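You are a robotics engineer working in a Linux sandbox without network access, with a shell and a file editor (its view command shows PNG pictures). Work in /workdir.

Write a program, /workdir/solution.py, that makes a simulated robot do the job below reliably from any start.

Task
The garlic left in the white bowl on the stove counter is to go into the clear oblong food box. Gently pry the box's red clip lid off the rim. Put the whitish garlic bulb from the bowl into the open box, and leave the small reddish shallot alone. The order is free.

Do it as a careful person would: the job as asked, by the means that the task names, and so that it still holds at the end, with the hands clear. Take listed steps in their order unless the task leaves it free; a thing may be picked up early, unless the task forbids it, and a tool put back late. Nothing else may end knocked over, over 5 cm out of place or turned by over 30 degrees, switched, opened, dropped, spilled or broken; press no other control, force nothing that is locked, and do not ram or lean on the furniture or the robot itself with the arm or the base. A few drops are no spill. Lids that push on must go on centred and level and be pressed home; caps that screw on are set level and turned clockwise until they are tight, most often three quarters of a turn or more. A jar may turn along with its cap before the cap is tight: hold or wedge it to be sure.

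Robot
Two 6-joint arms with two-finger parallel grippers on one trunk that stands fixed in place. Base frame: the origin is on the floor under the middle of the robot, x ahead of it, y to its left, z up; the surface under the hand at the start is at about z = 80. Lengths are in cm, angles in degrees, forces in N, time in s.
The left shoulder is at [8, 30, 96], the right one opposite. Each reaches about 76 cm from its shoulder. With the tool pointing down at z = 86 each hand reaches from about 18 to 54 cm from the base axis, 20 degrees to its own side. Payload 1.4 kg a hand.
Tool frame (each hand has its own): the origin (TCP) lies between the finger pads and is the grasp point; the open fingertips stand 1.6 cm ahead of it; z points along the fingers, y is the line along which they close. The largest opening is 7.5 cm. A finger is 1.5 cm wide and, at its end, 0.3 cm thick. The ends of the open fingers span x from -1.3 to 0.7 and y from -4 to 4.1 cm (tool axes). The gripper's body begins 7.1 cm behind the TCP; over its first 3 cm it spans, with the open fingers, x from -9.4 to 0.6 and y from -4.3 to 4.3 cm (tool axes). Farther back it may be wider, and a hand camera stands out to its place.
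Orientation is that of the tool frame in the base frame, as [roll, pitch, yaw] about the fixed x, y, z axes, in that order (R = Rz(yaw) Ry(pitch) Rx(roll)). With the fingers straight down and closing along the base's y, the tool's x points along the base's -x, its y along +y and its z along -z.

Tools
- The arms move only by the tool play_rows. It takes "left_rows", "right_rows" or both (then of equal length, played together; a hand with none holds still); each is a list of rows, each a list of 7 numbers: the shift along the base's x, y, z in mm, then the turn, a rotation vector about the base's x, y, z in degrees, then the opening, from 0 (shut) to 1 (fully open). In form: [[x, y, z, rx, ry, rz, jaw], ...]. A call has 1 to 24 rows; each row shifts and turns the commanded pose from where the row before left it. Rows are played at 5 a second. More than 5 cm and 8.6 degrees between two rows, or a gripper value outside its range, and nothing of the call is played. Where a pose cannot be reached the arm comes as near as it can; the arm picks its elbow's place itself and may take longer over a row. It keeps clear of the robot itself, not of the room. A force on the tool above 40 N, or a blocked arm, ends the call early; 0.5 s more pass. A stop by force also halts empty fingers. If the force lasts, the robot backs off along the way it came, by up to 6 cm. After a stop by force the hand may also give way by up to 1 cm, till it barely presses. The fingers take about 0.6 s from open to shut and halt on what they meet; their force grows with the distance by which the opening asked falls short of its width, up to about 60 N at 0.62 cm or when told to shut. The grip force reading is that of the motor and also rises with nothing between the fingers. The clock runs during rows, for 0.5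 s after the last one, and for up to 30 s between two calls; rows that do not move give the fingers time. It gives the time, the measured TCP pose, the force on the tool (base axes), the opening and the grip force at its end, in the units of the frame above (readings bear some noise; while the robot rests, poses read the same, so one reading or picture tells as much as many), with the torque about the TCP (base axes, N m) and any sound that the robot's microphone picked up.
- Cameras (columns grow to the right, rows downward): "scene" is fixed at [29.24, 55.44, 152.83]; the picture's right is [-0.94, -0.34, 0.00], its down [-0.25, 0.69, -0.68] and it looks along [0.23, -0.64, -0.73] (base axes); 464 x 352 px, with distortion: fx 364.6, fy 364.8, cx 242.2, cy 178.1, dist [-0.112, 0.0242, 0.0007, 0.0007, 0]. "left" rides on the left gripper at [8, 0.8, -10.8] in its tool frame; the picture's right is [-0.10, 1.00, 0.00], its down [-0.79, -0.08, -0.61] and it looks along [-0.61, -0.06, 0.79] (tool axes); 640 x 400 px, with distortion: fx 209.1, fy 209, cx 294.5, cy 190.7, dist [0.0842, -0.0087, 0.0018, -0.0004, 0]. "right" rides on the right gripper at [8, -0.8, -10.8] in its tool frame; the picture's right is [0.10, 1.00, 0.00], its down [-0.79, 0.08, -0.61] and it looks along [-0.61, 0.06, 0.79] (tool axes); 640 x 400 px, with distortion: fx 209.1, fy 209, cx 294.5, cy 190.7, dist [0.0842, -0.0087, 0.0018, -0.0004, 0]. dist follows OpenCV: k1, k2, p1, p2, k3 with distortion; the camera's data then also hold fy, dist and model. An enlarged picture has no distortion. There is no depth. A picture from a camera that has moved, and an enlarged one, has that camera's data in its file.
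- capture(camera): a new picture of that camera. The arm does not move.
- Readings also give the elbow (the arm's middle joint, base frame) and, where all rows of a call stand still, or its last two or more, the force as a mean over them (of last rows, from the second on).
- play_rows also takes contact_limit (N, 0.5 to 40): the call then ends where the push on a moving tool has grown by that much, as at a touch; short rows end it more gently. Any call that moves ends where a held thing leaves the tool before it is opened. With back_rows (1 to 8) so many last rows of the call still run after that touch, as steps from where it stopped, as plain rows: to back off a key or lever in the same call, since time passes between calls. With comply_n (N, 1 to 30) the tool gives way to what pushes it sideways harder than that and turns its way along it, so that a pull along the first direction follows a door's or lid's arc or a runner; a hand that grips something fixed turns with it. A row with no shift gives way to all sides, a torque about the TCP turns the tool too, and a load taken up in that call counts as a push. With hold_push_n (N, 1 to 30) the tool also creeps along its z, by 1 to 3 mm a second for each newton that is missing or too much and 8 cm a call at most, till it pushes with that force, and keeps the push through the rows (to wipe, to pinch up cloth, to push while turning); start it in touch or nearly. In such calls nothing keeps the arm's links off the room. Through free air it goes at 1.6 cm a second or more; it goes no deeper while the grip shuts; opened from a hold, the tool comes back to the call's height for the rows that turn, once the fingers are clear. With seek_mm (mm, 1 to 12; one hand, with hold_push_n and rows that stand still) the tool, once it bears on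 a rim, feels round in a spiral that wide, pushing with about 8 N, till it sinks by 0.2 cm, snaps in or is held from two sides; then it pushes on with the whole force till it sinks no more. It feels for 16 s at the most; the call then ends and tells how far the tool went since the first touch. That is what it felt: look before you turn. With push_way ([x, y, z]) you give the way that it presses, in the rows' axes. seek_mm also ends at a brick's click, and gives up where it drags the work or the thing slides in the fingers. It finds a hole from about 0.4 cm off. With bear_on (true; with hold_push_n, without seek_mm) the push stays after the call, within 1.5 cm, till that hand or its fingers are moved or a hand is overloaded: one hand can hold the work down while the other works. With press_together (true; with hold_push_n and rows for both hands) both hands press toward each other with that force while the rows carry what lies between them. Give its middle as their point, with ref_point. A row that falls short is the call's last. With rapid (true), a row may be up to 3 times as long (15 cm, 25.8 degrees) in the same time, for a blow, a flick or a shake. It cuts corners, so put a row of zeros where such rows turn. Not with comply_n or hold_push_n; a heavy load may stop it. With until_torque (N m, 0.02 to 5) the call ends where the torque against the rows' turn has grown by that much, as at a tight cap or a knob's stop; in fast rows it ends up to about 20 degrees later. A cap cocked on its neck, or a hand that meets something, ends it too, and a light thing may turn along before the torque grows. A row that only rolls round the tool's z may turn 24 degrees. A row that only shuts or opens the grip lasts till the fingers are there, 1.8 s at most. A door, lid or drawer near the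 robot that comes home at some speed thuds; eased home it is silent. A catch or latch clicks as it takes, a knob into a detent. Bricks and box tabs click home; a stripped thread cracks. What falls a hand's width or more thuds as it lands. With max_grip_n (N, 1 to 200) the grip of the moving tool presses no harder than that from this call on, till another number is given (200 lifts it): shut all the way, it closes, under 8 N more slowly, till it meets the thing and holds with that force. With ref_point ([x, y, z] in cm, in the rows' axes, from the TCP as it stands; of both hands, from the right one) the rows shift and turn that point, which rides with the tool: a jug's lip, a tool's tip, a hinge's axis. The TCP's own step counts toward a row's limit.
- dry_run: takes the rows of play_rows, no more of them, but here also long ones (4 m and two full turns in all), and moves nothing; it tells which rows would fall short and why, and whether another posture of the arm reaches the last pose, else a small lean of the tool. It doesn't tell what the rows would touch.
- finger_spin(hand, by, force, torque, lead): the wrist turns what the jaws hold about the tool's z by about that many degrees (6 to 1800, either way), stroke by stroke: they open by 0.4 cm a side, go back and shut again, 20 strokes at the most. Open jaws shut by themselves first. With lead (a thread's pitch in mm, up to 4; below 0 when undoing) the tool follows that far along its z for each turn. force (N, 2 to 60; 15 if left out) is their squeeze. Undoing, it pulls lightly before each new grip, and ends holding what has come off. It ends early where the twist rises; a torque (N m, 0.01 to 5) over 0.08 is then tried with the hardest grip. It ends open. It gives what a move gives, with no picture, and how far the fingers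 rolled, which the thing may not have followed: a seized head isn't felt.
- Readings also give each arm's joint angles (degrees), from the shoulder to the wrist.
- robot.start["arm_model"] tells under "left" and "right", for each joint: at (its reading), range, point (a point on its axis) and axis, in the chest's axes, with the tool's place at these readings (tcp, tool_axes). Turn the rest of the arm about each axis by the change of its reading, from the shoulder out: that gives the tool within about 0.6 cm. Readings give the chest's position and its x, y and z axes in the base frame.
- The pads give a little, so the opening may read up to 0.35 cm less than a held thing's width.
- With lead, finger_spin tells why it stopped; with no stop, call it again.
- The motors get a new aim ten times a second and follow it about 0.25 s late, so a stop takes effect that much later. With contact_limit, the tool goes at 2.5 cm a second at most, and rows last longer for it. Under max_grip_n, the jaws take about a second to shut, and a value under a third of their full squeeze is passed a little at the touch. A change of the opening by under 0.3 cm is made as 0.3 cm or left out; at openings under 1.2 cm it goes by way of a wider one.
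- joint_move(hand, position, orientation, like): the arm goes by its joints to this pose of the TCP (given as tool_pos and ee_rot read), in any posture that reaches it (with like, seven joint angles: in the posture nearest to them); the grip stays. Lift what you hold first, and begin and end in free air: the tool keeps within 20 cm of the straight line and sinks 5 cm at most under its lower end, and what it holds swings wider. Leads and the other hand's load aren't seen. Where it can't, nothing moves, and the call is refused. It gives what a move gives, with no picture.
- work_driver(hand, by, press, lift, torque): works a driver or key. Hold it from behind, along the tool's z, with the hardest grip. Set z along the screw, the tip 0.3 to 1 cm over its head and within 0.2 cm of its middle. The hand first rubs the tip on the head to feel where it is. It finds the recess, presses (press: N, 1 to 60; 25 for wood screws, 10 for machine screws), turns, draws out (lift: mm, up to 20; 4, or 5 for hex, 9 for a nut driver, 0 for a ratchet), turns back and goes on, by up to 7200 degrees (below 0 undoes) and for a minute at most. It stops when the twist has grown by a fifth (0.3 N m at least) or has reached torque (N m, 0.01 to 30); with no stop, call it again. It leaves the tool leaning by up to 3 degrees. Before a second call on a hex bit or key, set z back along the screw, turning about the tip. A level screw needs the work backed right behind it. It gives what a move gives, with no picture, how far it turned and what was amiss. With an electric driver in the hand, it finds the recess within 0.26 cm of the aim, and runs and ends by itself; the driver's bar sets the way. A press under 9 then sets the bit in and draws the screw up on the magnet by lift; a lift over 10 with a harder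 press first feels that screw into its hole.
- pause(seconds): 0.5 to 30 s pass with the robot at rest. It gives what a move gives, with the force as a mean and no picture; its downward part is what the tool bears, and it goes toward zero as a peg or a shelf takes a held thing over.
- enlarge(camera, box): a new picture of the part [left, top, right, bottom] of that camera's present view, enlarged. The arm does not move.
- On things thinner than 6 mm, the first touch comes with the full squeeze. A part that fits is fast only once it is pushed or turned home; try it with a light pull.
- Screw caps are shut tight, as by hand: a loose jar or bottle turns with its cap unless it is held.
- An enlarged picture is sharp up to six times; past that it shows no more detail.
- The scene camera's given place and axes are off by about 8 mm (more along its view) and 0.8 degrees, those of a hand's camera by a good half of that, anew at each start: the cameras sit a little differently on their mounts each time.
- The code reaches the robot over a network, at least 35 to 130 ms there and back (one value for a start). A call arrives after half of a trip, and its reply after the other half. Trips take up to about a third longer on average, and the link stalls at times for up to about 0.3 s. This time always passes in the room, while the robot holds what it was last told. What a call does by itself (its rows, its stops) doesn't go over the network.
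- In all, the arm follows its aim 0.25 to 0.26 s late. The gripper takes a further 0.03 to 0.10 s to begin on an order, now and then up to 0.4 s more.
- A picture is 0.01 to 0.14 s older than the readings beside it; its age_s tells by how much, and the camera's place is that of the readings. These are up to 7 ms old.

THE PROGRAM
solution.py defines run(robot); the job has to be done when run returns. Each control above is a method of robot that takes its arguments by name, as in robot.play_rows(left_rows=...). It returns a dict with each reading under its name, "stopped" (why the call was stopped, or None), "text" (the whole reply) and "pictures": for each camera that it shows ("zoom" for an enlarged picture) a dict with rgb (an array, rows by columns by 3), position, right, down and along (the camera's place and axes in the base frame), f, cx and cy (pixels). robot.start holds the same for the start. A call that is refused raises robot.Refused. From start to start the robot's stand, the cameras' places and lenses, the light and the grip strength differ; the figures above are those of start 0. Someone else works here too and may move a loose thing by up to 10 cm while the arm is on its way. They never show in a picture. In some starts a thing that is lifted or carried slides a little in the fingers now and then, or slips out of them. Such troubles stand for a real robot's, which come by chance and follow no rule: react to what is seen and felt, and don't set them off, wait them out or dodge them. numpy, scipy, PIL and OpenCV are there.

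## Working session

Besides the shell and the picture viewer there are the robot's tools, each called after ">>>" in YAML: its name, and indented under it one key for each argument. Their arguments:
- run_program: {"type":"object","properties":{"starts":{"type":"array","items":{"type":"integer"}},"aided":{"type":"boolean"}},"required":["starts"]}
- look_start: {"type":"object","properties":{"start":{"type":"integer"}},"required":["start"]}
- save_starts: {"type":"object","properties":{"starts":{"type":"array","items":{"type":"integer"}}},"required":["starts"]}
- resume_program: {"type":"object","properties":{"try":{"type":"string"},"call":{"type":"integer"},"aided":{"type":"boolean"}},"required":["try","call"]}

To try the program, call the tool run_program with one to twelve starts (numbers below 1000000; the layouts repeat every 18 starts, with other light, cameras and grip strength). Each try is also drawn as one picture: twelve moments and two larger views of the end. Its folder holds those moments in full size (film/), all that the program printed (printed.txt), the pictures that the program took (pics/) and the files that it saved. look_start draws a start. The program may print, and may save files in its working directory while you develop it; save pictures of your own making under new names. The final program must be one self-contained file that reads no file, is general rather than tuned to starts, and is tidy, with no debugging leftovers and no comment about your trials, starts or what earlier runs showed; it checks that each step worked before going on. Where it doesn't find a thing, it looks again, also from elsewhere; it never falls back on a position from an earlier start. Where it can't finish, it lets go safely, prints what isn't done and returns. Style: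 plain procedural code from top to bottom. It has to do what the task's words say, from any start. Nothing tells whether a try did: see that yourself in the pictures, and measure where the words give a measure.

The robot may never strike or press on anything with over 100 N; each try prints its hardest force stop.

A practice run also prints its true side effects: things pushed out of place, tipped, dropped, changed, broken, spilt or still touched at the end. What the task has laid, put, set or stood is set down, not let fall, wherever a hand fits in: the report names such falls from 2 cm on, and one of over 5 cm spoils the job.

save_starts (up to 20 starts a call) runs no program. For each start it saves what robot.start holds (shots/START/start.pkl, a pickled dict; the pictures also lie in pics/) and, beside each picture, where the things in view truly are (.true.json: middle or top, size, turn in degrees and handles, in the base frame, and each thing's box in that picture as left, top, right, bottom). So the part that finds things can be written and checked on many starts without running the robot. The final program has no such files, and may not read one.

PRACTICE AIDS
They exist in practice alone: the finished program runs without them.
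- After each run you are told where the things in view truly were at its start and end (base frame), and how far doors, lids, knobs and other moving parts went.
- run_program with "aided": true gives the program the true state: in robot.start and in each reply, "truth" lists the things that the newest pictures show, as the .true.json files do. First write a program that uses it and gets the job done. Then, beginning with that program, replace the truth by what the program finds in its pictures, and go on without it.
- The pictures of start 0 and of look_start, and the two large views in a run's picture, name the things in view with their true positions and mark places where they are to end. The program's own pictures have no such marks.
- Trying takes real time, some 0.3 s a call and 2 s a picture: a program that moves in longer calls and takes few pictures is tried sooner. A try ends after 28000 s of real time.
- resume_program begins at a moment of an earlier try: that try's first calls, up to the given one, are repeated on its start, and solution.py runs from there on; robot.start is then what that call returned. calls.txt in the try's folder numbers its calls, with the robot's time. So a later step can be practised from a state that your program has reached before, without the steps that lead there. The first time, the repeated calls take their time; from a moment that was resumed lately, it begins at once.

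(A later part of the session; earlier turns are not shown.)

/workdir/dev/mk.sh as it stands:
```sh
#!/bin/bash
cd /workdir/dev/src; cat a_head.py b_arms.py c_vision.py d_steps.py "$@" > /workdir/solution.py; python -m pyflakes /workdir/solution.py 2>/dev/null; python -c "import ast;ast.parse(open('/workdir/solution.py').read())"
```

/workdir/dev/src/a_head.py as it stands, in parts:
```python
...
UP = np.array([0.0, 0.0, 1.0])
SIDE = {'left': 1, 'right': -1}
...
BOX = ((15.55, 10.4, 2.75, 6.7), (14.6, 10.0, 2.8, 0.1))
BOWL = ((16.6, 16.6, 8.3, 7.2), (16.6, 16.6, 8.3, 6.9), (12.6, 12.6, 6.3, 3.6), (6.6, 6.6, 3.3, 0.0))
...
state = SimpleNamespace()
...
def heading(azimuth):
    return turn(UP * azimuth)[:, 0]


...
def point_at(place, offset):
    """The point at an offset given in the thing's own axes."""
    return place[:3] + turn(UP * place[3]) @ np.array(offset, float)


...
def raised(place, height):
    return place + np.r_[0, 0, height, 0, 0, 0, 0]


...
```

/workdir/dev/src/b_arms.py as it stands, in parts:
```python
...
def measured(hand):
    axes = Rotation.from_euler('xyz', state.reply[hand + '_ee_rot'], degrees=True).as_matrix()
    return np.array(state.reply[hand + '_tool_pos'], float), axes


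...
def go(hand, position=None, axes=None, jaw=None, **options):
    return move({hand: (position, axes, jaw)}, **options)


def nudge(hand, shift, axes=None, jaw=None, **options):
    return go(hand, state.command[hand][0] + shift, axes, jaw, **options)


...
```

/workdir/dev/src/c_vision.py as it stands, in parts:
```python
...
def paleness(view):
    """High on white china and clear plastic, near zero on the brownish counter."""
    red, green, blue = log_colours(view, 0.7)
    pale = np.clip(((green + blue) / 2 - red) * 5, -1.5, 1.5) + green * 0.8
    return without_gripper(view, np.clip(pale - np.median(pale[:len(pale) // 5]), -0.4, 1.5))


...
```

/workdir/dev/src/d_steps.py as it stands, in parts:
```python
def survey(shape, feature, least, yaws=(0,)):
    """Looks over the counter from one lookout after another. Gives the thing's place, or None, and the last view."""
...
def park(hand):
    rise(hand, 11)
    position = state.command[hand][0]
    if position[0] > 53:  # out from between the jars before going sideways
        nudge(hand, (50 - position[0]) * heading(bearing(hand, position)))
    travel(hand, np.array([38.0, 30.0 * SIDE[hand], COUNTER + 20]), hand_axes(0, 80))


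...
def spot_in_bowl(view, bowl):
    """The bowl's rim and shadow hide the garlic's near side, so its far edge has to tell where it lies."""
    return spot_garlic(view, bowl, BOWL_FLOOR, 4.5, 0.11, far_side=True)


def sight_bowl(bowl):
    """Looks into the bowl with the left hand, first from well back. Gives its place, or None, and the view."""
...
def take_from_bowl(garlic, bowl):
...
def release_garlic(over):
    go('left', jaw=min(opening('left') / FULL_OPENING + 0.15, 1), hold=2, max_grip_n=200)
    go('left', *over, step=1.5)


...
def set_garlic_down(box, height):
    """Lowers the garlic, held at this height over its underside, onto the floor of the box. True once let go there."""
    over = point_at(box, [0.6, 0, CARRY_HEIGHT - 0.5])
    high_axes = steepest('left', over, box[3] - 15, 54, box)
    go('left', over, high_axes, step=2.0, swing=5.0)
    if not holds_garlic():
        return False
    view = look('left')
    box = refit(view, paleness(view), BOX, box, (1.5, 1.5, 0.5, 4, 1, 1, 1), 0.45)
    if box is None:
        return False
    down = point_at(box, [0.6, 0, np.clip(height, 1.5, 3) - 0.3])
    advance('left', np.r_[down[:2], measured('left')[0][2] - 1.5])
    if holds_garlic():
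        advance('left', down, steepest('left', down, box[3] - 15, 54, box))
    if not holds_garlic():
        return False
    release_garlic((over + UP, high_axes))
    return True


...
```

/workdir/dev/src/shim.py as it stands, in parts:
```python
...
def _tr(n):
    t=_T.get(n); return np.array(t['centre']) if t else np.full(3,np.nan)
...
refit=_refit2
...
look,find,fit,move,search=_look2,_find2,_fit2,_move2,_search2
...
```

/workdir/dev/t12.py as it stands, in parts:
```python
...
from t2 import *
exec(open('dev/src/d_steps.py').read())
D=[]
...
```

>>> resume_program:
  try: "033_start37"
  call: 51
  aided: true

```text
start 37: the program ran to its end; ended at 121 s after 29 calls; force stops 0; side effects: none; picture: runs/036_start37/film.png
truly, at the start (base frame, cm): food box middle [46.5, -11.0, 83.4], turned -90.0 degrees; garlic bulb middle [63.5, 6.4, 83.5], turned -90.0 degrees; shallot middle [42.5, 25.0, 81.7], turned -90.0 degrees; tomato sauce bottle middle [58.0, 31.2, 91.8], turned -90.0 degrees; food box lid middle [46.5, -11.0, 86.6], turned -90.0 degrees; sugar jar middle [63.0, 20.5, 90.7], turned -90.0 degrees; annatto oil bottle middle [66.0, -33.5, 91.8], turned -90.0 degrees; sugar jar lid middle [63.0, 20.5, 100.5], turned -90.0 degrees; stock powder jar middle [69.0, 35.8, 91.2], turned -90.0 degrees; pan lid middle [66.5, -13.6, 85.6], turned -90.0 degrees; brown plate middle [66.5, -13.6, 81.7], turned -90.0 degrees; stock powder jar lid middle [69.0, 35.8, 101.5], turned -90.0 degrees; serving bowl middle [63.5, 6.4, 83.6], turned -90.0 degrees; hob right zone button middle [60.0, 64.0, 86.0], slid to -0.0 (shut 0.0, open 0.2); salt jar middle [81.0, -39.3, 89.9], turned -90.0 degrees; cooking wine bottle middle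 [83.0, 36.5, 92.3], turned -90.0 degrees
truly, at the end (base frame, cm): food box middle [46.9, -11.3, 83.4], turned -94.0 degrees; garlic bulb middle [47.7, -12.0, 82.5], turned -87.0 degrees; shallot middle [42.5, 25.0, 81.7], turned -90.0 degrees; food box lid middle [47.6, -34.2, 80.5], turned -123.0 degrees; tomato sauce bottle middle [58.0, 31.2, 91.8], turned -90.0 degrees; sugar jar lid middle [63.0, 20.5, 100.5], turned -90.0 degrees; sugar jar middle [63.0, 20.5, 90.7], turned -90.0 degrees; annatto oil bottle middle [66.0, -33.5, 91.8], turned -90.0 degrees; stock powder jar lid middle [69.0, 35.8, 101.5], turned -90.0 degrees; stock powder jar middle [69.0, 35.8, 91.2], turned -90.0 degrees; pan lid middle [66.5, -13.6, 85.6], turned -90.0 degrees; brown plate middle [66.5, -13.6, 81.7], turned -90.0 degrees; serving bowl middle [63.1, 6.7, 83.6], turned -89.0 degrees
truly, parts that move: hob right zone button slides from 0 (shut) to 2 (open) mm: -0 at the start, -0 to -0 on the way, -0 at the end
True
t 121.2 looks 7
```

```bash
cd /workdir; python - <<'E'
p='dev/src/d_steps.py'; s=open(p).read()
s=s.replace("""    box = refit(view, paleness(view), BOX, box, (1.5, 1.5, 0.5, 4, 1, 1, 1), 0.45)
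    if box is None:
        return False
    down = point_at(box, [0.6, 0, np.clip(height, 1.5, 3) - 0.3])
""","""    seen = refit(view, paleness(view), BOX, box, (1.5, 1.5, 0.5, 4, 1, 1, 1), 0.45)
    if seen is None:
        return False
    box = raised(seen, min(box[2] + 1 - seen[2], 0))  # a light press on the floor is better than a fall
    down = point_at(box, [0.6, 0, np.clip(height, 1.5, 3) - 0.3])
""")
open(p,'w').write(s)
E
cat > dev/src/bowltest.py <<'E'

def _run(robot):
    state.robot, state.reply, state.popped, state.misses = robot, robot.start, False, 0
    state.command = {hand: (*measured(hand), 1.0) for hand in SIDE}
    move({hand: (measured(hand)[0] + 8 * UP, None, 0) for hand in SIDE})
    bowl, _ = survey(BOWL, paleness, 0.8); park('right')
    out = []
    for az in (180, 135, 225, 90, 270, 0, 45, 315, None):
        state.misses = 0; b0 = _tr('serving bowl'); o = (_tr('garlic bulb') - b0)[:2]; tries = ''
        for k in range(4):
            bowl, view = sight_bowl(bowl)
            garlic = spot_in_bowl(view, bowl); m = state.misses
            taken = None if garlic is None else take_from_bowl(garlic, bowl)
            tries += 'U' if garlic is None else '+' if taken is not None else 'M' if state.misses > m else 's'
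            if taken is not None or garlic is None: break
        out.append(f"{o[0]:.1f},{o[1]:.1f}{tries} b{np.linalg.norm((_tr('serving bowl') - b0)[:2]):.1f}")
        if taken is None: break
        o = (_tr('garlic bulb') - _tr('serving bowl')); now = measured('left')[0]
        go('left', taken.grip[0] + 2.5 * UP, taken.grip[1], step=1.5)
        if az is not None:
            want = _tr('serving bowl') + 3.0 * heading(az) - _tr('garlic bulb')
            nudge('left', np.r_[want[:2], -1.5], step=1.0)
        release_garlic(taken.over)
    print(' | '.join(out))
E
dev/mk.sh shim.py bowltest.py
```

```text
(no output)
```

>>> run_program:
  starts: [34,39,40]
  aided: true

```text
start 34: the program ran to its end; ended at 214 s after 138 calls; force stops 1, the hardest at 40 N; side effects: garlic was dropped, not set down; garlic bulb was let fall 5 cm into its place; picture: runs/037_start34/film.png
truly, at the start (base frame, cm): food box middle [51.5, -11.0, 83.4], turned -90.0 degrees; garlic bulb middle [68.5, 6.4, 83.5], turned -90.0 degrees; shallot middle [47.5, 25.0, 81.7], turned -90.0 degrees; food box lid middle [51.5, -11.0, 86.6], turned -90.0 degrees; tomato sauce bottle middle [63.0, 31.2, 91.8], turned -90.0 degrees; sugar jar middle [68.0, 20.5, 90.7], turned -90.0 degrees; annatto oil bottle middle [71.0, -33.5, 91.8], turned -90.0 degrees; sugar jar lid middle [68.0, 20.5, 100.5], turned -90.0 degrees; stock powder jar middle [74.0, 35.8, 91.2], turned -90.0 degrees; pan lid middle [71.5, -13.6, 85.6], turned -90.0 degrees; brown plate middle [71.5, -13.6, 81.7], turned -90.0 degrees; stock powder jar lid middle [74.0, 35.8, 101.5], turned -90.0 degrees; serving bowl middle [68.5, 6.4, 83.6], turned -90.0 degrees; hob right zone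 button middle [65.0, 64.0, 86.0], slid to -0.0 (shut 0.0, open 0.2)
truly, at the end (base frame, cm): food box middle [51.5, -11.0, 83.4], turned -90.0 degrees; garlic bulb middle [64.2, 8.7, 83.5], turned -111.0 degrees; serving bowl middle [66.0, 7.3, 83.6], turned -110.0 degrees; sugar jar middle [68.0, 20.5, 90.7], turned -90.0 degrees; sugar jar lid middle [68.0, 20.5, 100.5], turned -90.0 degrees; tomato sauce bottle middle [63.0, 31.2, 91.8], turned -90.0 degrees; food box lid middle [51.5, -11.0, 86.6], turned -90.0 degrees; pan lid middle [71.5, -13.6, 85.6], turned -90.0 degrees; shallot middle [47.5, 25.0, 81.7], turned -90.0 degrees; brown plate middle [71.5, -13.6, 81.7], turned -90.0 degrees; stock powder jar middle [74.0, 35.8, 91.2], turned -90.0 degrees; stock powder jar lid middle [74.0, 35.8, 101.5], turned -90.0 degrees; lid rack middle [97.0, 9.0, 89.4], turned -90.0 degrees; annatto oil bottle middle [71.0, -33.5, 91.8], turned -90.0 degrees; dark soy sauce bottle middle [95.0, 28.0, 95.0], turned -90.0 degrees; cooking wine bottle middle [88.0, 36.5, 92.3], turned -90.0 degrees
truly, parts that move: hob right zone button slides from 0 (shut) to 2 (open) mm: -0 at the start, -0 to -0 on the way, -0 at the end
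141 run  STOP ['left hand out of reach, approached as far as the arm can: row 4 (row 4: the arm is stretched; short by
142 release_garlic  STOP stopped in row 2 (left hand): the force on the tool passed its limit at 40 N (the readings are from afte
0.0,0.0+ b0.1 | -1.6,0.0+ b0.2 | -1.2,1.7+ b0.6 | -2.0,-1.7+ b0.4 | 0.6,1.3+ b0.2 | -0.6,-1.5+ b0.1 | 0.4,0.1+ b0.1 | 2.4,1.7+ b0.1 | 2.2,-1.7+ b0.0
t 213.6 looks 28

start 39: the program ran to its end; ended at 205 s after 138 calls; force stops 4, the hardest at 40 N; side effects: none; picture: runs/037_start39/film.png
truly, at the start (base frame, cm): food box middle [51.5, -6.0, 83.4], turned -90.0 degrees; garlic bulb middle [68.5, 11.4, 83.5], turned -90.0 degrees; shallot middle [47.5, 30.0, 81.7], turned -90.0 degrees; tomato sauce bottle middle [63.0, 36.2, 91.8], turned -90.0 degrees; food box lid middle [51.5, -6.0, 86.6], turned -90.0 degrees; sugar jar middle [68.0, 25.5, 90.7], turned -90.0 degrees; sugar jar lid middle [68.0, 25.5, 100.5], turned -90.0 degrees; annatto oil bottle middle [71.0, -28.5, 91.8], turned -90.0 degrees; serving bowl middle [68.5, 11.4, 83.6], turned -90.0 degrees; stock powder jar middle [74.0, 40.8, 91.2], turned -90.0 degrees; pan lid middle [71.5, -8.6, 85.6], turned -90.0 degrees; brown plate middle [71.5, -8.6, 81.7], turned -90.0 degrees
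truly, at the end (base frame, cm): food box middle [51.5, -6.0, 83.4], turned -90.0 degrees; garlic bulb middle [69.6, 10.6, 83.5], turned -108.0 degrees; serving bowl middle [67.0, 11.9, 83.6], turned -90.0 degrees; sugar jar middle [68.0, 25.5, 90.7], turned -90.0 degrees; sugar jar lid middle [68.0, 25.5, 100.5], turned -90.0 degrees; food box lid middle [51.5, -6.0, 86.6], turned -90.0 degrees; tomato sauce bottle middle [63.0, 36.2, 91.8], turned -90.0 degrees; shallot middle [47.5, 30.0, 81.7], turned -90.0 degrees; pan lid middle [71.5, -8.6, 85.6], turned -90.0 degrees; brown plate middle [71.5, -8.6, 81.7], turned -90.0 degrees; stock powder jar middle [74.0, 40.8, 91.2], turned -90.0 degrees; annatto oil bottle middle [71.0, -28.5, 91.8], turned -90.0 degrees; lid rack middle [97.0, 14.0, 89.4], turned -90.0 degrees; cooking wine bottle middle [88.0, 41.5, 92.3], turned -90.0 degrees; dark soy sauce bottle middle [95.0, 33.0, 95.0], turned -90.0 degrees; utensil holder middle [93.5, -9.2, 90.5], turned -90.0 degrees
135 run  STOP ['left hand out of reach, approached as far as the arm can: row 4 (row 4: the arm is stretched; short by
137 release_garlic  STOP stopped in row 1 (left hand): the force on the tool passed its limit at 40 N (the readings are from afte
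158 run  STOP stopped in row 3 (left hand): the force on the tool passed its limit at 40 N (the readings are from afte
159 release_garlic  STOP stopped in row 1 (left hand): the force on the tool passed its limit at 40 N (the readings are from afte
180 run  STOP ['left hand out of reach, approached as far as the arm can: row 5 (row 5: the arm is stretched; short by
181 release_garlic  STOP stopped in row 3 (left hand): the force on the tool passed its limit at 40 N (the readings are from afte
0.0,0.0+ b0.0 | -2.2,-0.1+ b0.4 | -1.7,1.6+ b0.1 | -2.2,-1.5+ b0.0 | -0.4,2.3+ b0.1 | -1.1,-1.7+ b0.2 | -0.6,-0.1+ b0.0 | -1.2,0.6+ b0.0 | -0.5,-0.6+ b0.0
t 204.5 looks 28

start 40: the program ran to its end; ended at 202 s after 138 calls; force stops 0; side effects: none; picture: runs/037_start40/film.png
truly, at the start (base frame, cm): food box middle [46.5, -11.0, 83.4], turned -90.0 degrees; garlic bulb middle [63.5, 6.4, 83.5], turned -90.0 degrees; shallot middle [42.5, 25.0, 81.7], turned -90.0 degrees; tomato sauce bottle middle [58.0, 31.2, 91.8], turned -90.0 degrees; food box lid middle [46.5, -11.0, 86.6], turned -90.0 degrees; sugar jar middle [63.0, 20.5, 90.7], turned -90.0 degrees; annatto oil bottle middle [66.0, -33.5, 91.8], turned -90.0 degrees; sugar jar lid middle [63.0, 20.5, 100.5], turned -90.0 degrees; stock powder jar middle [69.0, 35.8, 91.2], turned -90.0 degrees; pan lid middle [66.5, -13.6, 85.6], turned -90.0 degrees; brown plate middle [66.5, -13.6, 81.7], turned -90.0 degrees; stock powder jar lid middle [69.0, 35.8, 101.5], turned -90.0 degrees; serving bowl middle [63.5, 6.4, 83.6], turned -90.0 degrees; hob right zone button middle [60.0, 64.0, 86.0], slid to -0.0 (shut 0.0, open 0.2); salt jar middle [81.0, -39.3, 89.9], turned -90.0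 degrees; cooking wine bottle middle [83.0, 36.5, 92.3], turned -90.0 degrees
truly, at the end (base frame, cm): food box middle [46.5, -11.0, 83.4], turned -90.0 degrees; garlic bulb middle [65.3, 6.2, 83.5], turned -87.0 degrees; serving bowl middle [63.1, 7.2, 83.6], turned -93.0 degrees; sugar jar middle [63.0, 20.5, 90.7], turned -90.0 degrees; sugar jar lid middle [63.0, 20.5, 100.5], turned -90.0 degrees; tomato sauce bottle middle [58.0, 31.2, 91.8], turned -90.0 degrees; pan lid middle [66.5, -13.6, 85.6], turned -90.0 degrees; food box lid middle [46.5, -11.0, 86.6], turned -90.0 degrees; brown plate middle [66.5, -13.6, 81.7], turned -90.0 degrees; shallot middle [42.5, 25.0, 81.7], turned -90.0 degrees; stock powder jar middle [69.0, 35.8, 91.2], turned -90.0 degrees; annatto oil bottle middle [66.0, -33.5, 91.8], turned -90.0 degrees; stock powder jar lid middle [69.0, 35.8, 101.5], turned -90.0 degrees; lid rack middle [92.0, 9.0, 89.4], turned -90.0 degrees; dark soy sauce bottle middle [90.0, 28.0, 95.0], turned -90.0 degrees; utensil holder middle [88.5, -14.2, 90.5], turned -90.0 degrees
truly, parts that move: hob right zone button slides from 0 (shut) to 2 (open) mm: -0 at the start, -0 to -0 on the way, -0 at the end
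112 run  STOP ['left hand out of reach, approached as far as the arm can: row 6 (row 6: the arm is stretched; short by
134 run  STOP ['left hand out of reach, approached as far as the arm can: row 4 (row 4: the arm is stretched; short by
178 run  STOP ['left hand out of reach, approached as far as the arm can: row 4 (row 4: the arm is stretched; short by
0.0,0.0+ b0.0 | -2.3,0.6+ b0.1 | -2.1,1.8+ b0.3 | -1.7,-1.7+ b0.1 | -0.5,2.6+ b0.4 | 0.3,-1.9+ b0.1 | 2.7,-0.6+ b0.1 | 2.4,0.8+ b0.1 | 2.4,-0.8+ b0.0
t 202.2 looks 28
```

```bash
cd /workdir; dev/mk.sh; cp solution.py dev/clean_v4.py; awk 'length>120{print FILENAME": "FNR}' solution.py; grep -c -E 'shim|truth|_log' solution.py
```

```text
0
```

>>> run_program:
  starts: [46,47,48,49,50,51,52,53,54,55,56,57]

```text
start 46: the program ran to its end; ended at 92 s after 62 calls; force stops 0; side effects: none; picture: runs/038_start46/film.png
truly, at the start (base frame, cm): food box middle [51.5, -11.0, 83.4], turned -90.0 degrees; garlic bulb middle [68.5, 6.4, 83.5], turned -90.0 degrees; shallot middle [47.5, 25.0, 81.7], turned -90.0 degrees; food box lid middle [51.5, -11.0, 86.6], turned -90.0 degrees; tomato sauce bottle middle [63.0, 31.2, 91.8], turned -90.0 degrees; sugar jar middle [68.0, 20.5, 90.7], turned -90.0 degrees; annatto oil bottle middle [71.0, -33.5, 91.8], turned -90.0 degrees; sugar jar lid middle [68.0, 20.5, 100.5], turned -90.0 degrees; stock powder jar middle [74.0, 35.8, 91.2], turned -90.0 degrees; pan lid middle [71.5, -13.6, 85.6], turned -90.0 degrees; brown plate middle [71.5, -13.6, 81.7], turned -90.0 degrees; stock powder jar lid middle [74.0, 35.8, 101.5], turned -90.0 degrees; serving bowl middle [68.5, 6.4, 83.6], turned -90.0 degrees; hob right zone button middle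 [65.0, 64.0, 86.0], slid to -0.0 (shut 0.0, open 0.2)
truly, at the end (base frame, cm): food box middle [51.4, -11.1, 83.4], turned -90.0 degrees; garlic bulb middle [51.9, -11.5, 82.5], turned -85.0 degrees; shallot middle [47.5, 25.0, 81.7], turned -90.0 degrees; food box lid middle [52.6, -32.2, 80.5], turned -117.0 degrees; tomato sauce bottle middle [63.0, 31.2, 91.8], turned -90.0 degrees; sugar jar lid middle [68.0, 20.5, 100.5], turned -90.0 degrees; sugar jar middle [68.0, 20.5, 90.7], turned -90.0 degrees; annatto oil bottle middle [71.0, -33.5, 91.8], turned -90.0 degrees; stock powder jar lid middle [74.0, 35.8, 101.5], turned -90.0 degrees; stock powder jar middle [74.0, 35.8, 91.2], turned -90.0 degrees; pan lid middle [71.5, -13.6, 85.6], turned -90.0 degrees; brown plate middle [71.5, -13.6, 81.7], turned -90.0 degrees; serving bowl middle [68.5, 6.4, 83.6], turned -89.0 degrees
truly, parts that move: hob right zone button slides from 0 (shut) to 2 (open) mm: -0 at the start, -0 to -0 on the way, -0 at the end
Done: the lid is off and the garlic lies in the box.

start 47: the program ran to its end; ended at 94 s after 62 calls; force stops 0; side effects: none; picture: runs/038_start47/film.png
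truly, at the start (base frame, cm): food box middle [46.5, -11.0, 83.4], turned -90.0 degrees; garlic bulb middle [63.5, 6.4, 83.5], turned -90.0 degrees; shallot middle [42.5, 25.0, 81.7], turned -90.0 degrees; tomato sauce bottle middle [58.0, 31.2, 91.8], turned -90.0 degrees; food box lid middle [46.5, -11.0, 86.6], turned -90.0 degrees; sugar jar middle [63.0, 20.5, 90.7], turned -90.0 degrees; annatto oil bottle middle [66.0, -33.5, 91.8], turned -90.0 degrees; sugar jar lid middle [63.0, 20.5, 100.5], turned -90.0 degrees; stock powder jar middle [69.0, 35.8, 91.2], turned -90.0 degrees; pan lid middle [66.5, -13.6, 85.6], turned -90.0 degrees; brown plate middle [66.5, -13.6, 81.7], turned -90.0 degrees; stock powder jar lid middle [69.0, 35.8, 101.5], turned -90.0 degrees; serving bowl middle [63.5, 6.4, 83.6], turned -90.0 degrees; hob right zone button middle [60.0, 64.0, 86.0], slid to -0.0 (shut 0.0, open 0.2); salt jar middle [81.0, -39.3, 89.9], turned -90.0 degrees; cooking wine bottle middle [83.0, 36.5, 92.3], turned -90.0 degrees
truly, at the end (base frame, cm): food box middle [45.9, -11.4, 83.4], turned -90.0 degrees; garlic bulb middle [46.7, -11.9, 82.5], turned -81.0 degrees; shallot middle [42.5, 25.0, 81.7], turned -90.0 degrees; food box lid middle [47.5, -33.4, 80.5], turned -120.0 degrees; tomato sauce bottle middle [58.0, 31.2, 91.8], turned -90.0 degrees; sugar jar lid middle [63.0, 20.5, 100.5], turned -90.0 degrees; sugar jar middle [63.0, 20.5, 90.7], turned -90.0 degrees; annatto oil bottle middle [66.0, -33.5, 91.8], turned -90.0 degrees; stock powder jar lid middle [69.0, 35.8, 101.5], turned -90.0 degrees; stock powder jar middle [69.0, 35.8, 91.2], turned -90.0 degrees; pan lid middle [66.5, -13.6, 85.6], turned -90.0 degrees;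 brown plate middle [66.5, -13.6, 81.7], turned -90.0 degrees; serving bowl middle [63.5, 6.4, 83.6], turned -90.0 degrees; hob right zone button middle [60.0, 64.0, 86.0], slid to -0.0 (shut 0.0, open 0.2)
truly, parts that move: hob right zone button slides from 0 (shut) to 2 (open) mm: -0 at the start, -0 to -0 on the way, -0 at the end
Done: the lid is off and the garlic lies in the box.

start 48: the program ran to its end; ended at 94 s after 63 calls; force stops 0; side effects: none; picture: runs/038_start48/film.png
truly, at the start (base frame, cm): food box middle [51.5, -11.0, 83.4], turned -90.0 degrees; garlic bulb middle [68.5, 6.4, 83.5], turned -90.0 degrees; shallot middle [47.5, 25.0, 81.7], turned -90.0 degrees; food box lid middle [51.5, -11.0, 86.6], turned -90.0 degrees; tomato sauce bottle middle [63.0, 31.2, 91.8], turned -90.0 degrees; sugar jar middle [68.0, 20.5, 90.7], turned -90.0 degrees; annatto oil bottle middle [71.0, -33.5, 91.8], turned -90.0 degrees; sugar jar lid middle [68.0, 20.5, 100.5], turned -90.0 degrees; stock powder jar middle [74.0, 35.8, 91.2], turned -90.0 degrees; pan lid middle [71.5, -13.6, 85.6], turned -90.0 degrees; brown plate middle [71.5, -13.6, 81.7], turned -90.0 degrees; stock powder jar lid middle [74.0, 35.8, 101.5], turned -90.0 degrees; serving bowl middle [68.5, 6.4, 83.6], turned -90.0 degrees; hob right zone button middle [65.0, 64.0, 86.0], slid to -0.0 (shut 0.0, open 0.2)
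truly, at the end (base frame, cm): food box middle [51.2, -11.3, 83.4], turned -91.0 degrees; garlic bulb middle [52.2, -12.1, 82.5], turned -80.0 degrees; shallot middle [47.5, 25.0, 81.7], turned -90.0 degrees; food box lid middle [51.7, -33.1, 80.5], turned -121.0 degrees; tomato sauce bottle middle [63.0, 31.2, 91.8], turned -90.0 degrees; sugar jar lid middle [68.0, 20.5, 100.5], turned -90.0 degrees; sugar jar middle [68.0, 20.5, 90.7], turned -90.0 degrees; annatto oil bottle middle [71.0, -33.5, 91.8], turned -90.0 degrees; stock powder jar lid middle [74.0, 35.8, 101.5], turned -90.0 degrees; stock powder jar middle [74.0, 35.8, 91.2], turned -90.0 degrees; pan lid middle [71.5, -13.6, 85.6], turned -90.0 degrees; brown plate middle [71.5, -13.6, 81.7], turned -90.0 degrees; serving bowl middle [68.5, 6.4, 83.6], turned -90.0 degrees
truly, parts that move: hob right zone button slides from 0 (shut) to 2 (open) mm: -0 at the start, -0 to -0 on the way, -0 at the end
Done: the lid is off and the garlic lies in the box.

start 49: the program ran to its end; ended at 90 s after 62 calls; force stops 0; side effects: none; picture: runs/038_start49/film.png
truly, at the start (base frame, cm): food box middle [46.5, -11.0, 83.4], turned -90.0 degrees; garlic bulb middle [63.5, 6.4, 83.5], turned -90.0 degrees; shallot middle [42.5, 25.0, 81.7], turned -90.0 degrees; tomato sauce bottle middle [58.0, 31.2, 91.8], turned -90.0 degrees; food box lid middle [46.5, -11.0, 86.6], turned -90.0 degrees; sugar jar middle [63.0, 20.5, 90.7], turned -90.0 degrees; annatto oil bottle middle [66.0, -33.5, 91.8], turned -90.0 degrees; sugar jar lid middle [63.0, 20.5, 100.5], turned -90.0 degrees; stock powder jar middle [69.0, 35.8, 91.2], turned -90.0 degrees; pan lid middle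 [66.5, -13.6, 85.6], turned -90.0 degrees; brown plate middle [66.5, -13.6, 81.7], turned -90.0 degrees; stock powder jar lid middle [69.0, 35.8, 101.5], turned -90.0 degrees; serving bowl middle [63.5, 6.4, 83.6], turned -90.0 degrees; hob right zone button middle [60.0, 64.0, 86.0], slid to -0.0 (shut 0.0, open 0.2); salt jar middle [81.0, -39.3, 89.9], turned -90.0 degrees; cooking wine bottle middle [83.0, 36.5, 92.3], turned -90.0 degrees
truly, at the end (base frame, cm): food box middle [46.2, -9.9, 83.4], turned -88.0 degrees; garlic bulb middle [48.1, -10.4, 82.5], turned -85.0 degrees; shallot middle [42.5, 25.0, 81.7], turned -90.0 degrees; food box lid middle [46.1, -32.9, 80.5], turned -114.0 degrees; tomato sauce bottle middle [58.0, 31.2, 91.8], turned -90.0 degrees; sugar jar lid middle [63.0, 20.5, 100.5], turned -90.0 degrees; sugar jar middle [63.0, 20.5, 90.7], turned -90.0 degrees; annatto oil bottle middle [66.0, -33.5, 91.8], turned -90.0 degrees; stock powder jar lid middle [69.0, 35.8, 101.5], turned -90.0 degrees; stock powder jar middle [69.0, 35.8, 91.2], turned -90.0 degrees; pan lid middle [66.5, -13.6, 85.6], turned -90.0 degrees; brown plate middle [66.5, -13.6, 81.7], turned -90.0 degrees; serving bowl middle [63.5, 6.4, 83.6], turned -90.0 degrees; hob right zone button middle [60.0, 64.0, 86.0], slid to -0.0 (shut 0.0, open 0.2)
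truly, parts that move: hob right zone button slides from 0 (shut) to 2 (open) mm: -0 at the start, -0 to -0 on the way, -0 at the end
Done: the lid is off and the garlic lies in the box.

start 50: the program ran to its end; ended at 158 s after 109 calls; force stops 0; side effects: none; picture: runs/038_start50/film.png
truly, at the start (base frame, cm): food box middle [51.5, -11.0, 83.4], turned -90.0 degrees; garlic bulb middle [68.5, 6.4, 83.5], turned -90.0 degrees; shallot middle [47.5, 25.0, 81.7], turned -90.0 degrees; food box lid middle [51.5, -11.0, 86.6], turned -90.0 degrees; tomato sauce bottle middle [63.0, 31.2, 91.8], turned -90.0 degrees; sugar jar middle [68.0, 20.5, 90.7], turned -90.0 degrees; annatto oil bottle middle [71.0, -33.5, 91.8], turned -90.0 degrees; sugar jar lid middle [68.0, 20.5, 100.5], turned -90.0 degrees; stock powder jar middle [74.0, 35.8, 91.2], turned -90.0 degrees; pan lid middle [71.5, -13.6, 85.6], turned -90.0 degrees; brown plate middle [71.5, -13.6, 81.7], turned -90.0 degrees; stock powder jar lid middle [74.0, 35.8, 101.5], turned -90.0 degrees; serving bowl middle [68.5, 6.4, 83.6], turned -90.0 degrees; hob right zone button middle [65.0, 64.0, 86.0], slid to -0.0 (shut 0.0, open 0.2)
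truly, at the end (base frame, cm): food box middle [50.6, -10.7, 83.4], turned -87.0 degrees; garlic bulb middle [52.7, -11.0, 82.5], turned -90.0 degrees; food box lid middle [50.7, -32.1, 80.5], turned -107.0 degrees; tomato sauce bottle middle [63.0, 31.2, 91.8], turned -90.0 degrees; sugar jar lid middle [68.0, 20.5, 100.5], turned -90.0 degrees; sugar jar middle [68.0, 20.5, 90.7], turned -90.0 degrees; annatto oil bottle middle [71.0, -33.5, 91.8], turned -90.0 degrees; stock powder jar lid middle [74.0, 35.8, 101.5], turned -90.0 degrees; stock powder jar middle [74.0, 35.8, 91.2], turned -90.0 degrees; pan lid middle [71.5, -13.6, 85.6], turned -90.0 degrees; brown plate middle [71.5, -13.6, 81.7], turned -90.0 degrees; serving bowl middle [68.8, 6.8, 83.6], turned -98.0 degrees
truly, parts that move: hob right zone button slides from 0 (shut) to 2 (open) mm: -0 at the start, -0 to -0 on the way, -0 at the end
The garlic slipped out of the fingers.
Done: the lid is off and the garlic lies in the box.

start 51: the program ran to its end; ended at 95 s after 63 calls; force stops 0; side effects: none; picture: runs/038_start51/film.png
truly, at the start (base frame, cm): food box middle [51.5, -11.0, 83.4], turned -90.0 degrees; garlic bulb middle [68.5, 6.4, 83.5], turned -90.0 degrees; shallot middle [47.5, 25.0, 81.7], turned -90.0 degrees; food box lid middle [51.5, -11.0, 86.6], turned -90.0 degrees; tomato sauce bottle middle [63.0, 31.2, 91.8], turned -90.0 degrees; sugar jar middle [68.0, 20.5, 90.7], turned -90.0 degrees; annatto oil bottle middle [71.0, -33.5, 91.8], turned -90.0 degrees; sugar jar lid middle [68.0, 20.5, 100.5], turned -90.0 degrees; stock powder jar middle [74.0, 35.8, 91.2], turned -90.0 degrees; pan lid middle [71.5, -13.6, 85.6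], turned -90.0 degrees; brown plate middle [71.5, -13.6, 81.7], turned -90.0 degrees; stock powder jar lid middle [74.0, 35.8, 101.5], turned -90.0 degrees; serving bowl middle [68.5, 6.4, 83.6], turned -90.0 degrees; hob right zone button middle [65.0, 64.0, 86.0], slid to -0.0 (shut 0.0, open 0.2)
truly, at the end (base frame, cm): food box middle [51.0, -11.8, 83.4], turned -87.0 degrees; garlic bulb middle [51.7, -12.2, 82.5], turned -80.0 degrees; shallot middle [47.5, 25.0, 81.7], turned -90.0 degrees; food box lid middle [52.9, -31.7, 80.5], turned -113.0 degrees; tomato sauce bottle middle [63.0, 31.2, 91.8], turned -90.0 degrees; sugar jar lid middle [68.0, 20.5, 100.5], turned -90.0 degrees; sugar jar middle [68.0, 20.5, 90.7], turned -90.0 degrees; annatto oil bottle middle [71.0, -33.5, 91.8], turned -90.0 degrees; stock powder jar lid middle [74.0, 35.8, 101.5], turned -90.0 degrees; stock powder jar middle [74.0, 35.8, 91.2], turned -90.0 degrees; pan lid middle [71.5, -13.6, 85.6], turned -90.0 degrees; brown plate middle [71.5, -13.6, 81.7], turned -90.0 degrees; serving bowl middle [68.5, 6.4, 83.6], turned -90.0 degrees
truly, parts that move: hob right zone button slides from 0 (shut) to 2 (open) mm: -0 at the start, -0 to -0 on the way, -0 at the end
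Done: the lid is off and the garlic lies in the box.

start 52: the program ran to its end; ended at 95 s after 66 calls; force stops 0; side effects: none; picture: runs/038_start52/film.png
truly, at the start (base frame, cm): food box middle [51.5, -11.0, 83.4], turned -90.0 degrees; garlic bulb middle [68.5, 6.4, 83.5], turned -90.0 degrees; shallot middle [47.5, 25.0, 81.7], turned -90.0 degrees; food box lid middle [51.5, -11.0, 86.6], turned -90.0 degrees; tomato sauce bottle middle [63.0, 31.2, 91.8], turned -90.0 degrees; sugar jar middle [68.0, 20.5, 90.7], turned -90.0 degrees; annatto oil bottle middle [71.0, -33.5, 91.8], turned -90.0 degrees; sugar jar lid middle [68.0, 20.5, 100.5], turned -90.0 degrees; stock powder jar middle [74.0, 35.8, 91.2], turned -90.0 degrees; pan lid middle [71.5, -13.6, 85.6], turned -90.0 degrees; brown plate middle [71.5, -13.6, 81.7], turned -90.0 degrees; stock powder jar lid middle [74.0, 35.8, 101.5], turned -90.0 degrees; serving bowl middle [68.5, 6.4, 83.6], turned -90.0 degrees; hob right zone button middle [65.0, 64.0, 86.0], slid to -0.0 (shut 0.0, open 0.2)
truly, at the end (base frame, cm): food box middle [51.5, -9.0, 83.4], turned -89.0 degrees; garlic bulb middle [52.2, -9.5, 82.5], turned -80.0 degrees; shallot middle [47.5, 25.0, 81.7], turned -90.0 degrees; food box lid middle [51.9, -32.5, 80.5], turned -118.0 degrees; tomato sauce bottle middle [63.0, 31.2, 91.8], turned -90.0 degrees; sugar jar lid middle [68.0, 20.5, 100.5], turned -90.0 degrees; sugar jar middle [68.0, 20.5, 90.7], turned -90.0 degrees; annatto oil bottle middle [71.0, -33.5, 91.8], turned -90.0 degrees; stock powder jar lid middle [74.0, 35.8, 101.5], turned -90.0 degrees; stock powder jar middle [74.0, 35.8, 91.2], turned -90.0 degrees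; pan lid middle [71.5, -13.6, 85.6], turned -90.0 degrees; brown plate middle [71.5, -13.6, 81.7], turned -90.0 degrees; serving bowl middle [68.5, 6.4, 83.6], turned -91.0 degrees
truly, parts that move: hob right zone button slides from 0 (shut) to 2 (open) mm: -0 at the start, -0 to -0 on the way, -0 at the end
Done: the lid is off and the garlic lies in the box.

start 53: the program ran to its end; ended at 92 s after 63 calls; force stops 0; side effects: none; picture: runs/038_start53/film.png
truly, at the start (base frame, cm): food box middle [51.5, -11.0, 83.4], turned -90.0 degrees; garlic bulb middle [68.5, 6.4, 83.5], turned -90.0 degrees; shallot middle [47.5, 25.0, 81.7], turned -90.0 degrees; food box lid middle [51.5, -11.0, 86.6], turned -90.0 degrees; tomato sauce bottle middle [63.0, 31.2, 91.8], turned -90.0 degrees; sugar jar middle [68.0, 20.5, 90.7], turned -90.0 degrees; annatto oil bottle middle [71.0, -33.5, 91.8], turned -90.0 degrees; sugar jar lid middle [68.0, 20.5, 100.5], turned -90.0 degrees; stock powder jar middle [74.0, 35.8, 91.2], turned -90.0 degrees; pan lid middle [71.5, -13.6, 85.6], turned -90.0 degrees; brown plate middle [71.5, -13.6, 81.7], turned -90.0 degrees; stock powder jar lid middle [74.0, 35.8, 101.5], turned -90.0 degrees; serving bowl middle [68.5, 6.4, 83.6], turned -90.0 degrees; hob right zone button middle [65.0, 64.0, 86.0], slid to -0.0 (shut 0.0, open 0.2)
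truly, at the end (base frame, cm): food box middle [51.2, -10.6, 83.4], turned -89.0 degrees; garlic bulb middle [51.9, -11.1, 82.5], turned -84.0 degrees; shallot middle [47.5, 25.0, 81.7], turned -90.0 degrees; food box lid middle [51.8, -31.7, 80.5], turned -117.0 degrees; tomato sauce bottle middle [63.0, 31.2, 91.8], turned -90.0 degrees; sugar jar lid middle [68.0, 20.5, 100.5], turned -90.0 degrees; sugar jar middle [68.0, 20.5, 90.7], turned -90.0 degrees; annatto oil bottle middle [71.0, -33.5, 91.8], turned -90.0 degrees; stock powder jar lid middle [74.0, 35.8, 101.5], turned -90.0 degrees; stock powder jar middle [74.0, 35.8, 91.2], turned -90.0 degrees; pan lid middle [71.5, -13.6, 85.6], turned -90.0 degrees; brown plate middle [71.5, -13.6, 81.7], turned -90.0 degrees; serving bowl middle [68.5, 6.4, 83.6], turned -90.0 degrees
truly, parts that move: hob right zone button slides from 0 (shut) to 2 (open) mm: -0 at the start, -0 to -0 on the way, -0 at the end
Done: the lid is off and the garlic lies in the box.

start 54: the program ran to its end; ended at 98 s after 65 calls; force stops 0; side effects: none; picture: runs/038_start54/film.png
truly, at the start (base frame, cm): food box middle [51.5, -6.0, 83.4], turned -90.0 degrees; garlic bulb middle [68.5, 11.4, 83.5], turned -90.0 degrees; shallot middle [47.5, 30.0, 81.7], turned -90.0 degrees; tomato sauce bottle middle [63.0, 36.2, 91.8], turned -90.0 degrees; food box lid middle [51.5, -6.0, 86.6], turned -90.0 degrees; sugar jar middle [68.0, 25.5, 90.7], turned -90.0 degrees; annatto oil bottle middle [71.0, -28.5, 91.8], turned -90.0 degrees; sugar jar lid middle [68.0, 25.5, 100.5], turned -90.0 degrees; serving bowl middle [68.5, 11.4, 83.6], turned -90.0 degrees; stock powder jar middle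 [74.0, 40.8, 91.2], turned -90.0 degrees; pan lid middle [71.5, -8.6, 85.6], turned -90.0 degrees; brown plate middle [71.5, -8.6, 81.7], turned -90.0 degrees
truly, at the end (base frame, cm): food box middle [51.6, -6.6, 83.4], turned -92.0 degrees; garlic bulb middle [52.4, -6.6, 82.5], turned -85.0 degrees; food box lid middle [52.5, -28.5, 80.5], turned -121.0 degrees; tomato sauce bottle middle [63.0, 36.2, 91.8], turned -90.0 degrees; sugar jar lid middle [68.0, 25.5, 100.5], turned -90.0 degrees; sugar jar middle [68.0, 25.5, 90.7], turned -90.0 degrees; annatto oil bottle middle [71.0, -28.5, 91.8], turned -90.0 degrees; stock powder jar lid middle [74.0, 40.8, 101.5], turned -90.0 degrees; stock powder jar middle [74.0, 40.8, 91.2], turned -90.0 degrees; serving bowl middle [68.5, 11.4, 83.6], turned -90.0 degrees; pan lid middle [71.5, -8.6, 85.6], turned -90.0 degrees; brown plate middle [71.5, -8.6, 81.7], turned -90.0 degrees
Done: the lid is off and the garlic lies in the box.

start 55: the program ran to its end; ended at 116 s after 81 calls; force stops 0; side effects: none; picture: runs/038_start55/film.png
truly, at the start (base frame, cm): food box middle [46.5, -11.0, 83.4], turned -90.0 degrees; garlic bulb middle [63.5, 6.4, 83.5], turned -90.0 degrees; shallot middle [42.5, 25.0, 81.7], turned -90.0 degrees; tomato sauce bottle middle [58.0, 31.2, 91.8], turned -90.0 degrees; food box lid middle [46.5, -11.0, 86.6], turned -90.0 degrees; sugar jar middle [63.0, 20.5, 90.7], turned -90.0 degrees; annatto oil bottle middle [66.0, -33.5, 91.8], turned -90.0 degrees; sugar jar lid middle [63.0, 20.5, 100.5], turned -90.0 degrees; stock powder jar middle [69.0, 35.8, 91.2], turned -90.0 degrees; pan lid middle [66.5, -13.6, 85.6], turned -90.0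 degrees; brown plate middle [66.5, -13.6, 81.7], turned -90.0 degrees; stock powder jar lid middle [69.0, 35.8, 101.5], turned -90.0 degrees; serving bowl middle [63.5, 6.4, 83.6], turned -90.0 degrees; hob right zone button middle [60.0, 64.0, 86.0], slid to -0.0 (shut 0.0, open 0.2); salt jar middle [81.0, -39.3, 89.9], turned -90.0 degrees; cooking wine bottle middle [83.0, 36.5, 92.3], turned -90.0 degrees
truly, at the end (base frame, cm): food box middle [46.1, -11.0, 83.4], turned -88.0 degrees; garlic bulb middle [48.2, -11.8, 82.5], turned -103.0 degrees; shallot middle [42.5, 25.0, 81.7], turned -90.0 degrees; food box lid middle [46.5, -33.1, 80.5], turned -113.0 degrees; tomato sauce bottle middle [58.0, 31.2, 91.8], turned -90.0 degrees; sugar jar lid middle [63.0, 20.5, 100.5], turned -90.0 degrees; sugar jar middle [63.0, 20.5, 90.7], turned -90.0 degrees; annatto oil bottle middle [66.0, -33.5, 91.8], turned -90.0 degrees; stock powder jar lid middle [69.0, 35.8, 101.5], turned -90.0 degrees; stock powder jar middle [69.0, 35.8, 91.2], turned -90.0 degrees; pan lid middle [66.5, -13.6, 85.6], turned -90.0 degrees; brown plate middle [66.5, -13.6, 81.7], turned -90.0 degrees; serving bowl middle [63.5, 6.4, 83.6], turned -90.0 degrees
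truly, parts that move: hob right zone button slides from 0 (shut) to 2 (open) mm: -0 at the start, -0 to -0 on the way, -0 at the end
The garlic slipped out of the fingers.
Done: the lid is off and the garlic lies in the box.

start 56: the program ran to its end; ended at 94 s after 66 calls; force stops 0; side effects: none; picture: runs/038_start56/film.png
truly, at the start (base frame, cm): food box middle [51.5, -11.0, 83.4], turned -90.0 degrees; garlic bulb middle [68.5, 6.4, 83.5], turned -90.0 degrees; shallot middle [47.5, 25.0, 81.7], turned -90.0 degrees; food box lid middle [51.5, -11.0, 86.6], turned -90.0 degrees; tomato sauce bottle middle [63.0, 31.2, 91.8], turned -90.0 degrees; sugar jar middle [68.0, 20.5, 90.7], turned -90.0 degrees; annatto oil bottle middle [71.0, -33.5, 91.8], turned -90.0 degrees; sugar jar lid middle [68.0, 20.5, 100.5], turned -90.0 degrees; stock powder jar middle [74.0, 35.8, 91.2], turned -90.0 degrees; pan lid middle [71.5, -13.6, 85.6], turned -90.0 degrees; brown plate middle [71.5, -13.6, 81.7], turned -90.0 degrees; stock powder jar lid middle [74.0, 35.8, 101.5], turned -90.0 degrees; serving bowl middle [68.5, 6.4, 83.6], turned -90.0 degrees; hob right zone button middle [65.0, 64.0, 86.0], slid to -0.0 (shut 0.0, open 0.2)
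truly, at the end (base frame, cm): food box middle [51.0, -11.2, 83.4], turned -89.0 degrees; garlic bulb middle [51.3, -11.5, 82.5], turned -83.0 degrees; shallot middle [47.5, 25.0, 81.7], turned -90.0 degrees; food box lid middle [52.1, -32.8, 80.5], turned -116.0 degrees; tomato sauce bottle middle [63.0, 31.2, 91.8], turned -90.0 degrees; sugar jar lid middle [68.0, 20.5, 100.5], turned -90.0 degrees; sugar jar middle [68.0, 20.5, 90.7], turned -90.0 degrees; annatto oil bottle middle [71.0, -33.5, 91.8], turned -90.0 degrees; stock powder jar lid middle [74.0, 35.8, 101.5], turned -90.0 degrees; stock powder jar middle [74.0, 35.8, 91.2], turned -90.0 degrees; pan lid middle [71.5, -13.6, 85.6], turned -90.0 degrees; brown plate middle [71.5, -13.6, 81.7], turned -90.0 degrees; serving bowl middle [68.4, 6.4, 83.6], turned -91.0 degrees
truly, parts that move: hob right zone button slides from 0 (shut) to 2 (open) mm: -0 at the start, -0 to -0 on the way, -0 at the end
Done: the lid is off and the garlic lies in the box.

start 57: the program ran to its end; ended at 92 s after 62 calls; force stops 0; side effects: none; picture: runs/038_start57/film.png
truly, at the start (base frame, cm): food box middle [51.5, -6.0, 83.4], turned -90.0 degrees; garlic bulb middle [68.5, 11.4, 83.5], turned -90.0 degrees; shallot middle [47.5, 30.0, 81.7], turned -90.0 degrees; tomato sauce bottle middle [63.0, 36.2, 91.8], turned -90.0 degrees; food box lid middle [51.5, -6.0, 86.6], turned -90.0 degrees; sugar jar middle [68.0, 25.5, 90.7], turned -90.0 degrees; sugar jar lid middle [68.0, 25.5, 100.5], turned -90.0 degrees; annatto oil bottle middle [71.0, -28.5, 91.8], turned -90.0 degrees; serving bowl middle [68.5, 11.4, 83.6], turned -90.0 degrees; stock powder jar middle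 [74.0, 40.8, 91.2], turned -90.0 degrees; stock powder jar lid middle [74.0, 40.8, 101.5], turned -90.0 degrees; pan lid middle [71.5, -8.6, 85.6], turned -90.0 degrees; brown plate middle [71.5, -8.6, 81.7], turned -90.0 degrees
truly, at the end (base frame, cm): food box middle [51.3, -5.6, 83.4], turned -92.0 degrees; garlic bulb middle [52.8, -6.5, 82.5], turned -89.0 degrees; shallot middle [47.5, 30.0, 81.7], turned -90.0 degrees; food box lid middle [52.5, -26.5, 80.5], turned -118.0 degrees; tomato sauce bottle middle [63.0, 36.2, 91.8], turned -90.0 degrees; sugar jar lid middle [68.0, 25.5, 100.5], turned -90.0 degrees; sugar jar middle [68.0, 25.5, 90.7], turned -90.0 degrees; annatto oil bottle middle [71.0, -28.5, 91.8], turned -90.0 degrees; stock powder jar lid middle [74.0, 40.8, 101.5], turned -90.0 degrees; stock powder jar middle [74.0, 40.8, 91.2], turned -90.0 degrees; serving bowl middle [68.5, 11.4, 83.6], turned -90.0 degrees; pan lid middle [71.5, -8.6, 85.6], turned -90.0 degrees; brown plate middle [71.5, -8.6, 81.7], turned -90.0 degrees
Done: the lid is off and the garlic lies in the box.
```

View /workdir/runs/038_start50/film.png

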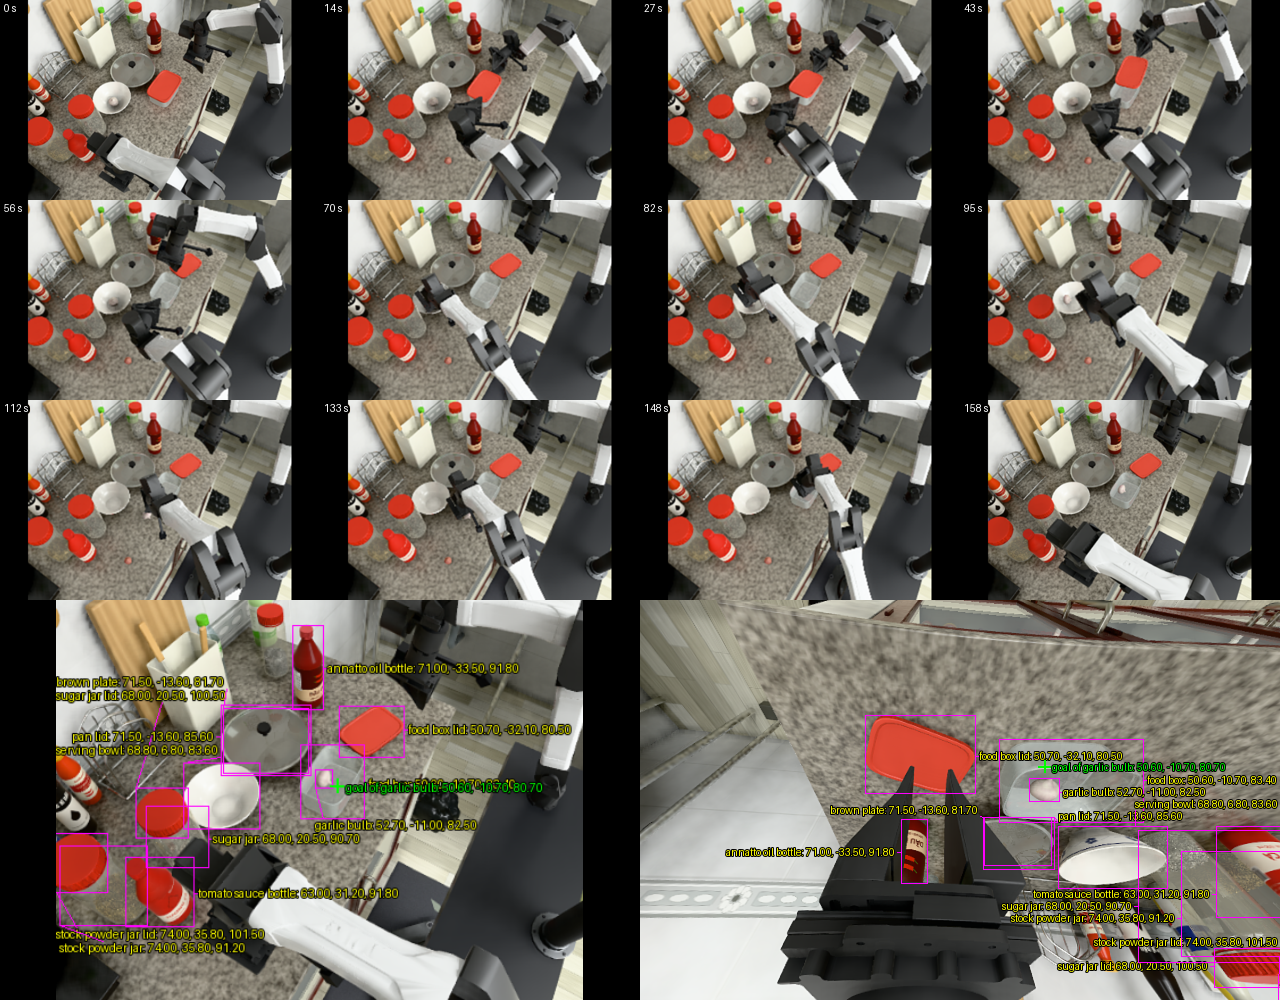

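```bash
cd /workdir; for s in 50 55; do sed -n '46,200p' runs/038_start$s/calls.txt | awk '{printf "%s%s ",$2,substr($4,1,1)}'; echo; ls runs/038_start$s/pics/*.png | sed 's/.*pics.//;s/.png//' | tail -n +10 | tr '\n' ' '; echo; done
```

```text
62.6p 62.7c 64.5p 64.6c 66.2p 67.0p 67.0c 70.4p 73.4p 76.3p 77.1p 79.1p 79.2c 80.7p 80.8c 82.3p 83.1p 83.2c 86.5p 89.5p 92.2p 93.2p 95.5p 95.5c 97.2p 97.3c 99.2p 99.9p 100.0c 103.3p 106.3p 108.3p 111.7p 114.3p 116.3p 116.4c 118.5p 119.3p 121.3p 121.4c 122.9p 123.0c 124.8p 124.9c 126.0p 126.1c 128.1p 128.9p 129.0c 132.8p 135.6p 137.7p 139.8p 140.0c 142.4p 142.5c 143.8p 146.4p 147.8p 149.9p 153.5p 155.6p 155.7c 157.8p 
052_right 057_left 059_left 062_left 070_left 072_left 076_left 084_left 086_left 089_left 098_right 103_left 105_left 108_left 110_left 113_left 120_left 122_left 131_right 
60.3p 60.3c 63.2p 66.2p 68.2p 71.2p 73.9p 75.9p 75.9c 78.0p 78.8p 80.5p 80.6c 82.2p 82.4c 84.0p 84.1c 85.3p 85.4c 87.3p 87.4c 91.2p 94.1p 96.3p 98.5p 98.5c 101.1p 101.1c 102.5p 104.6p 106.0p 108.0p 111.5p 113.5p 113.5c 115.6p 
046_right 051_left 054_left 057_left 066_right 071_left 073_left 076_left 078_left 080_left 087_left 089_left 098_right 
```

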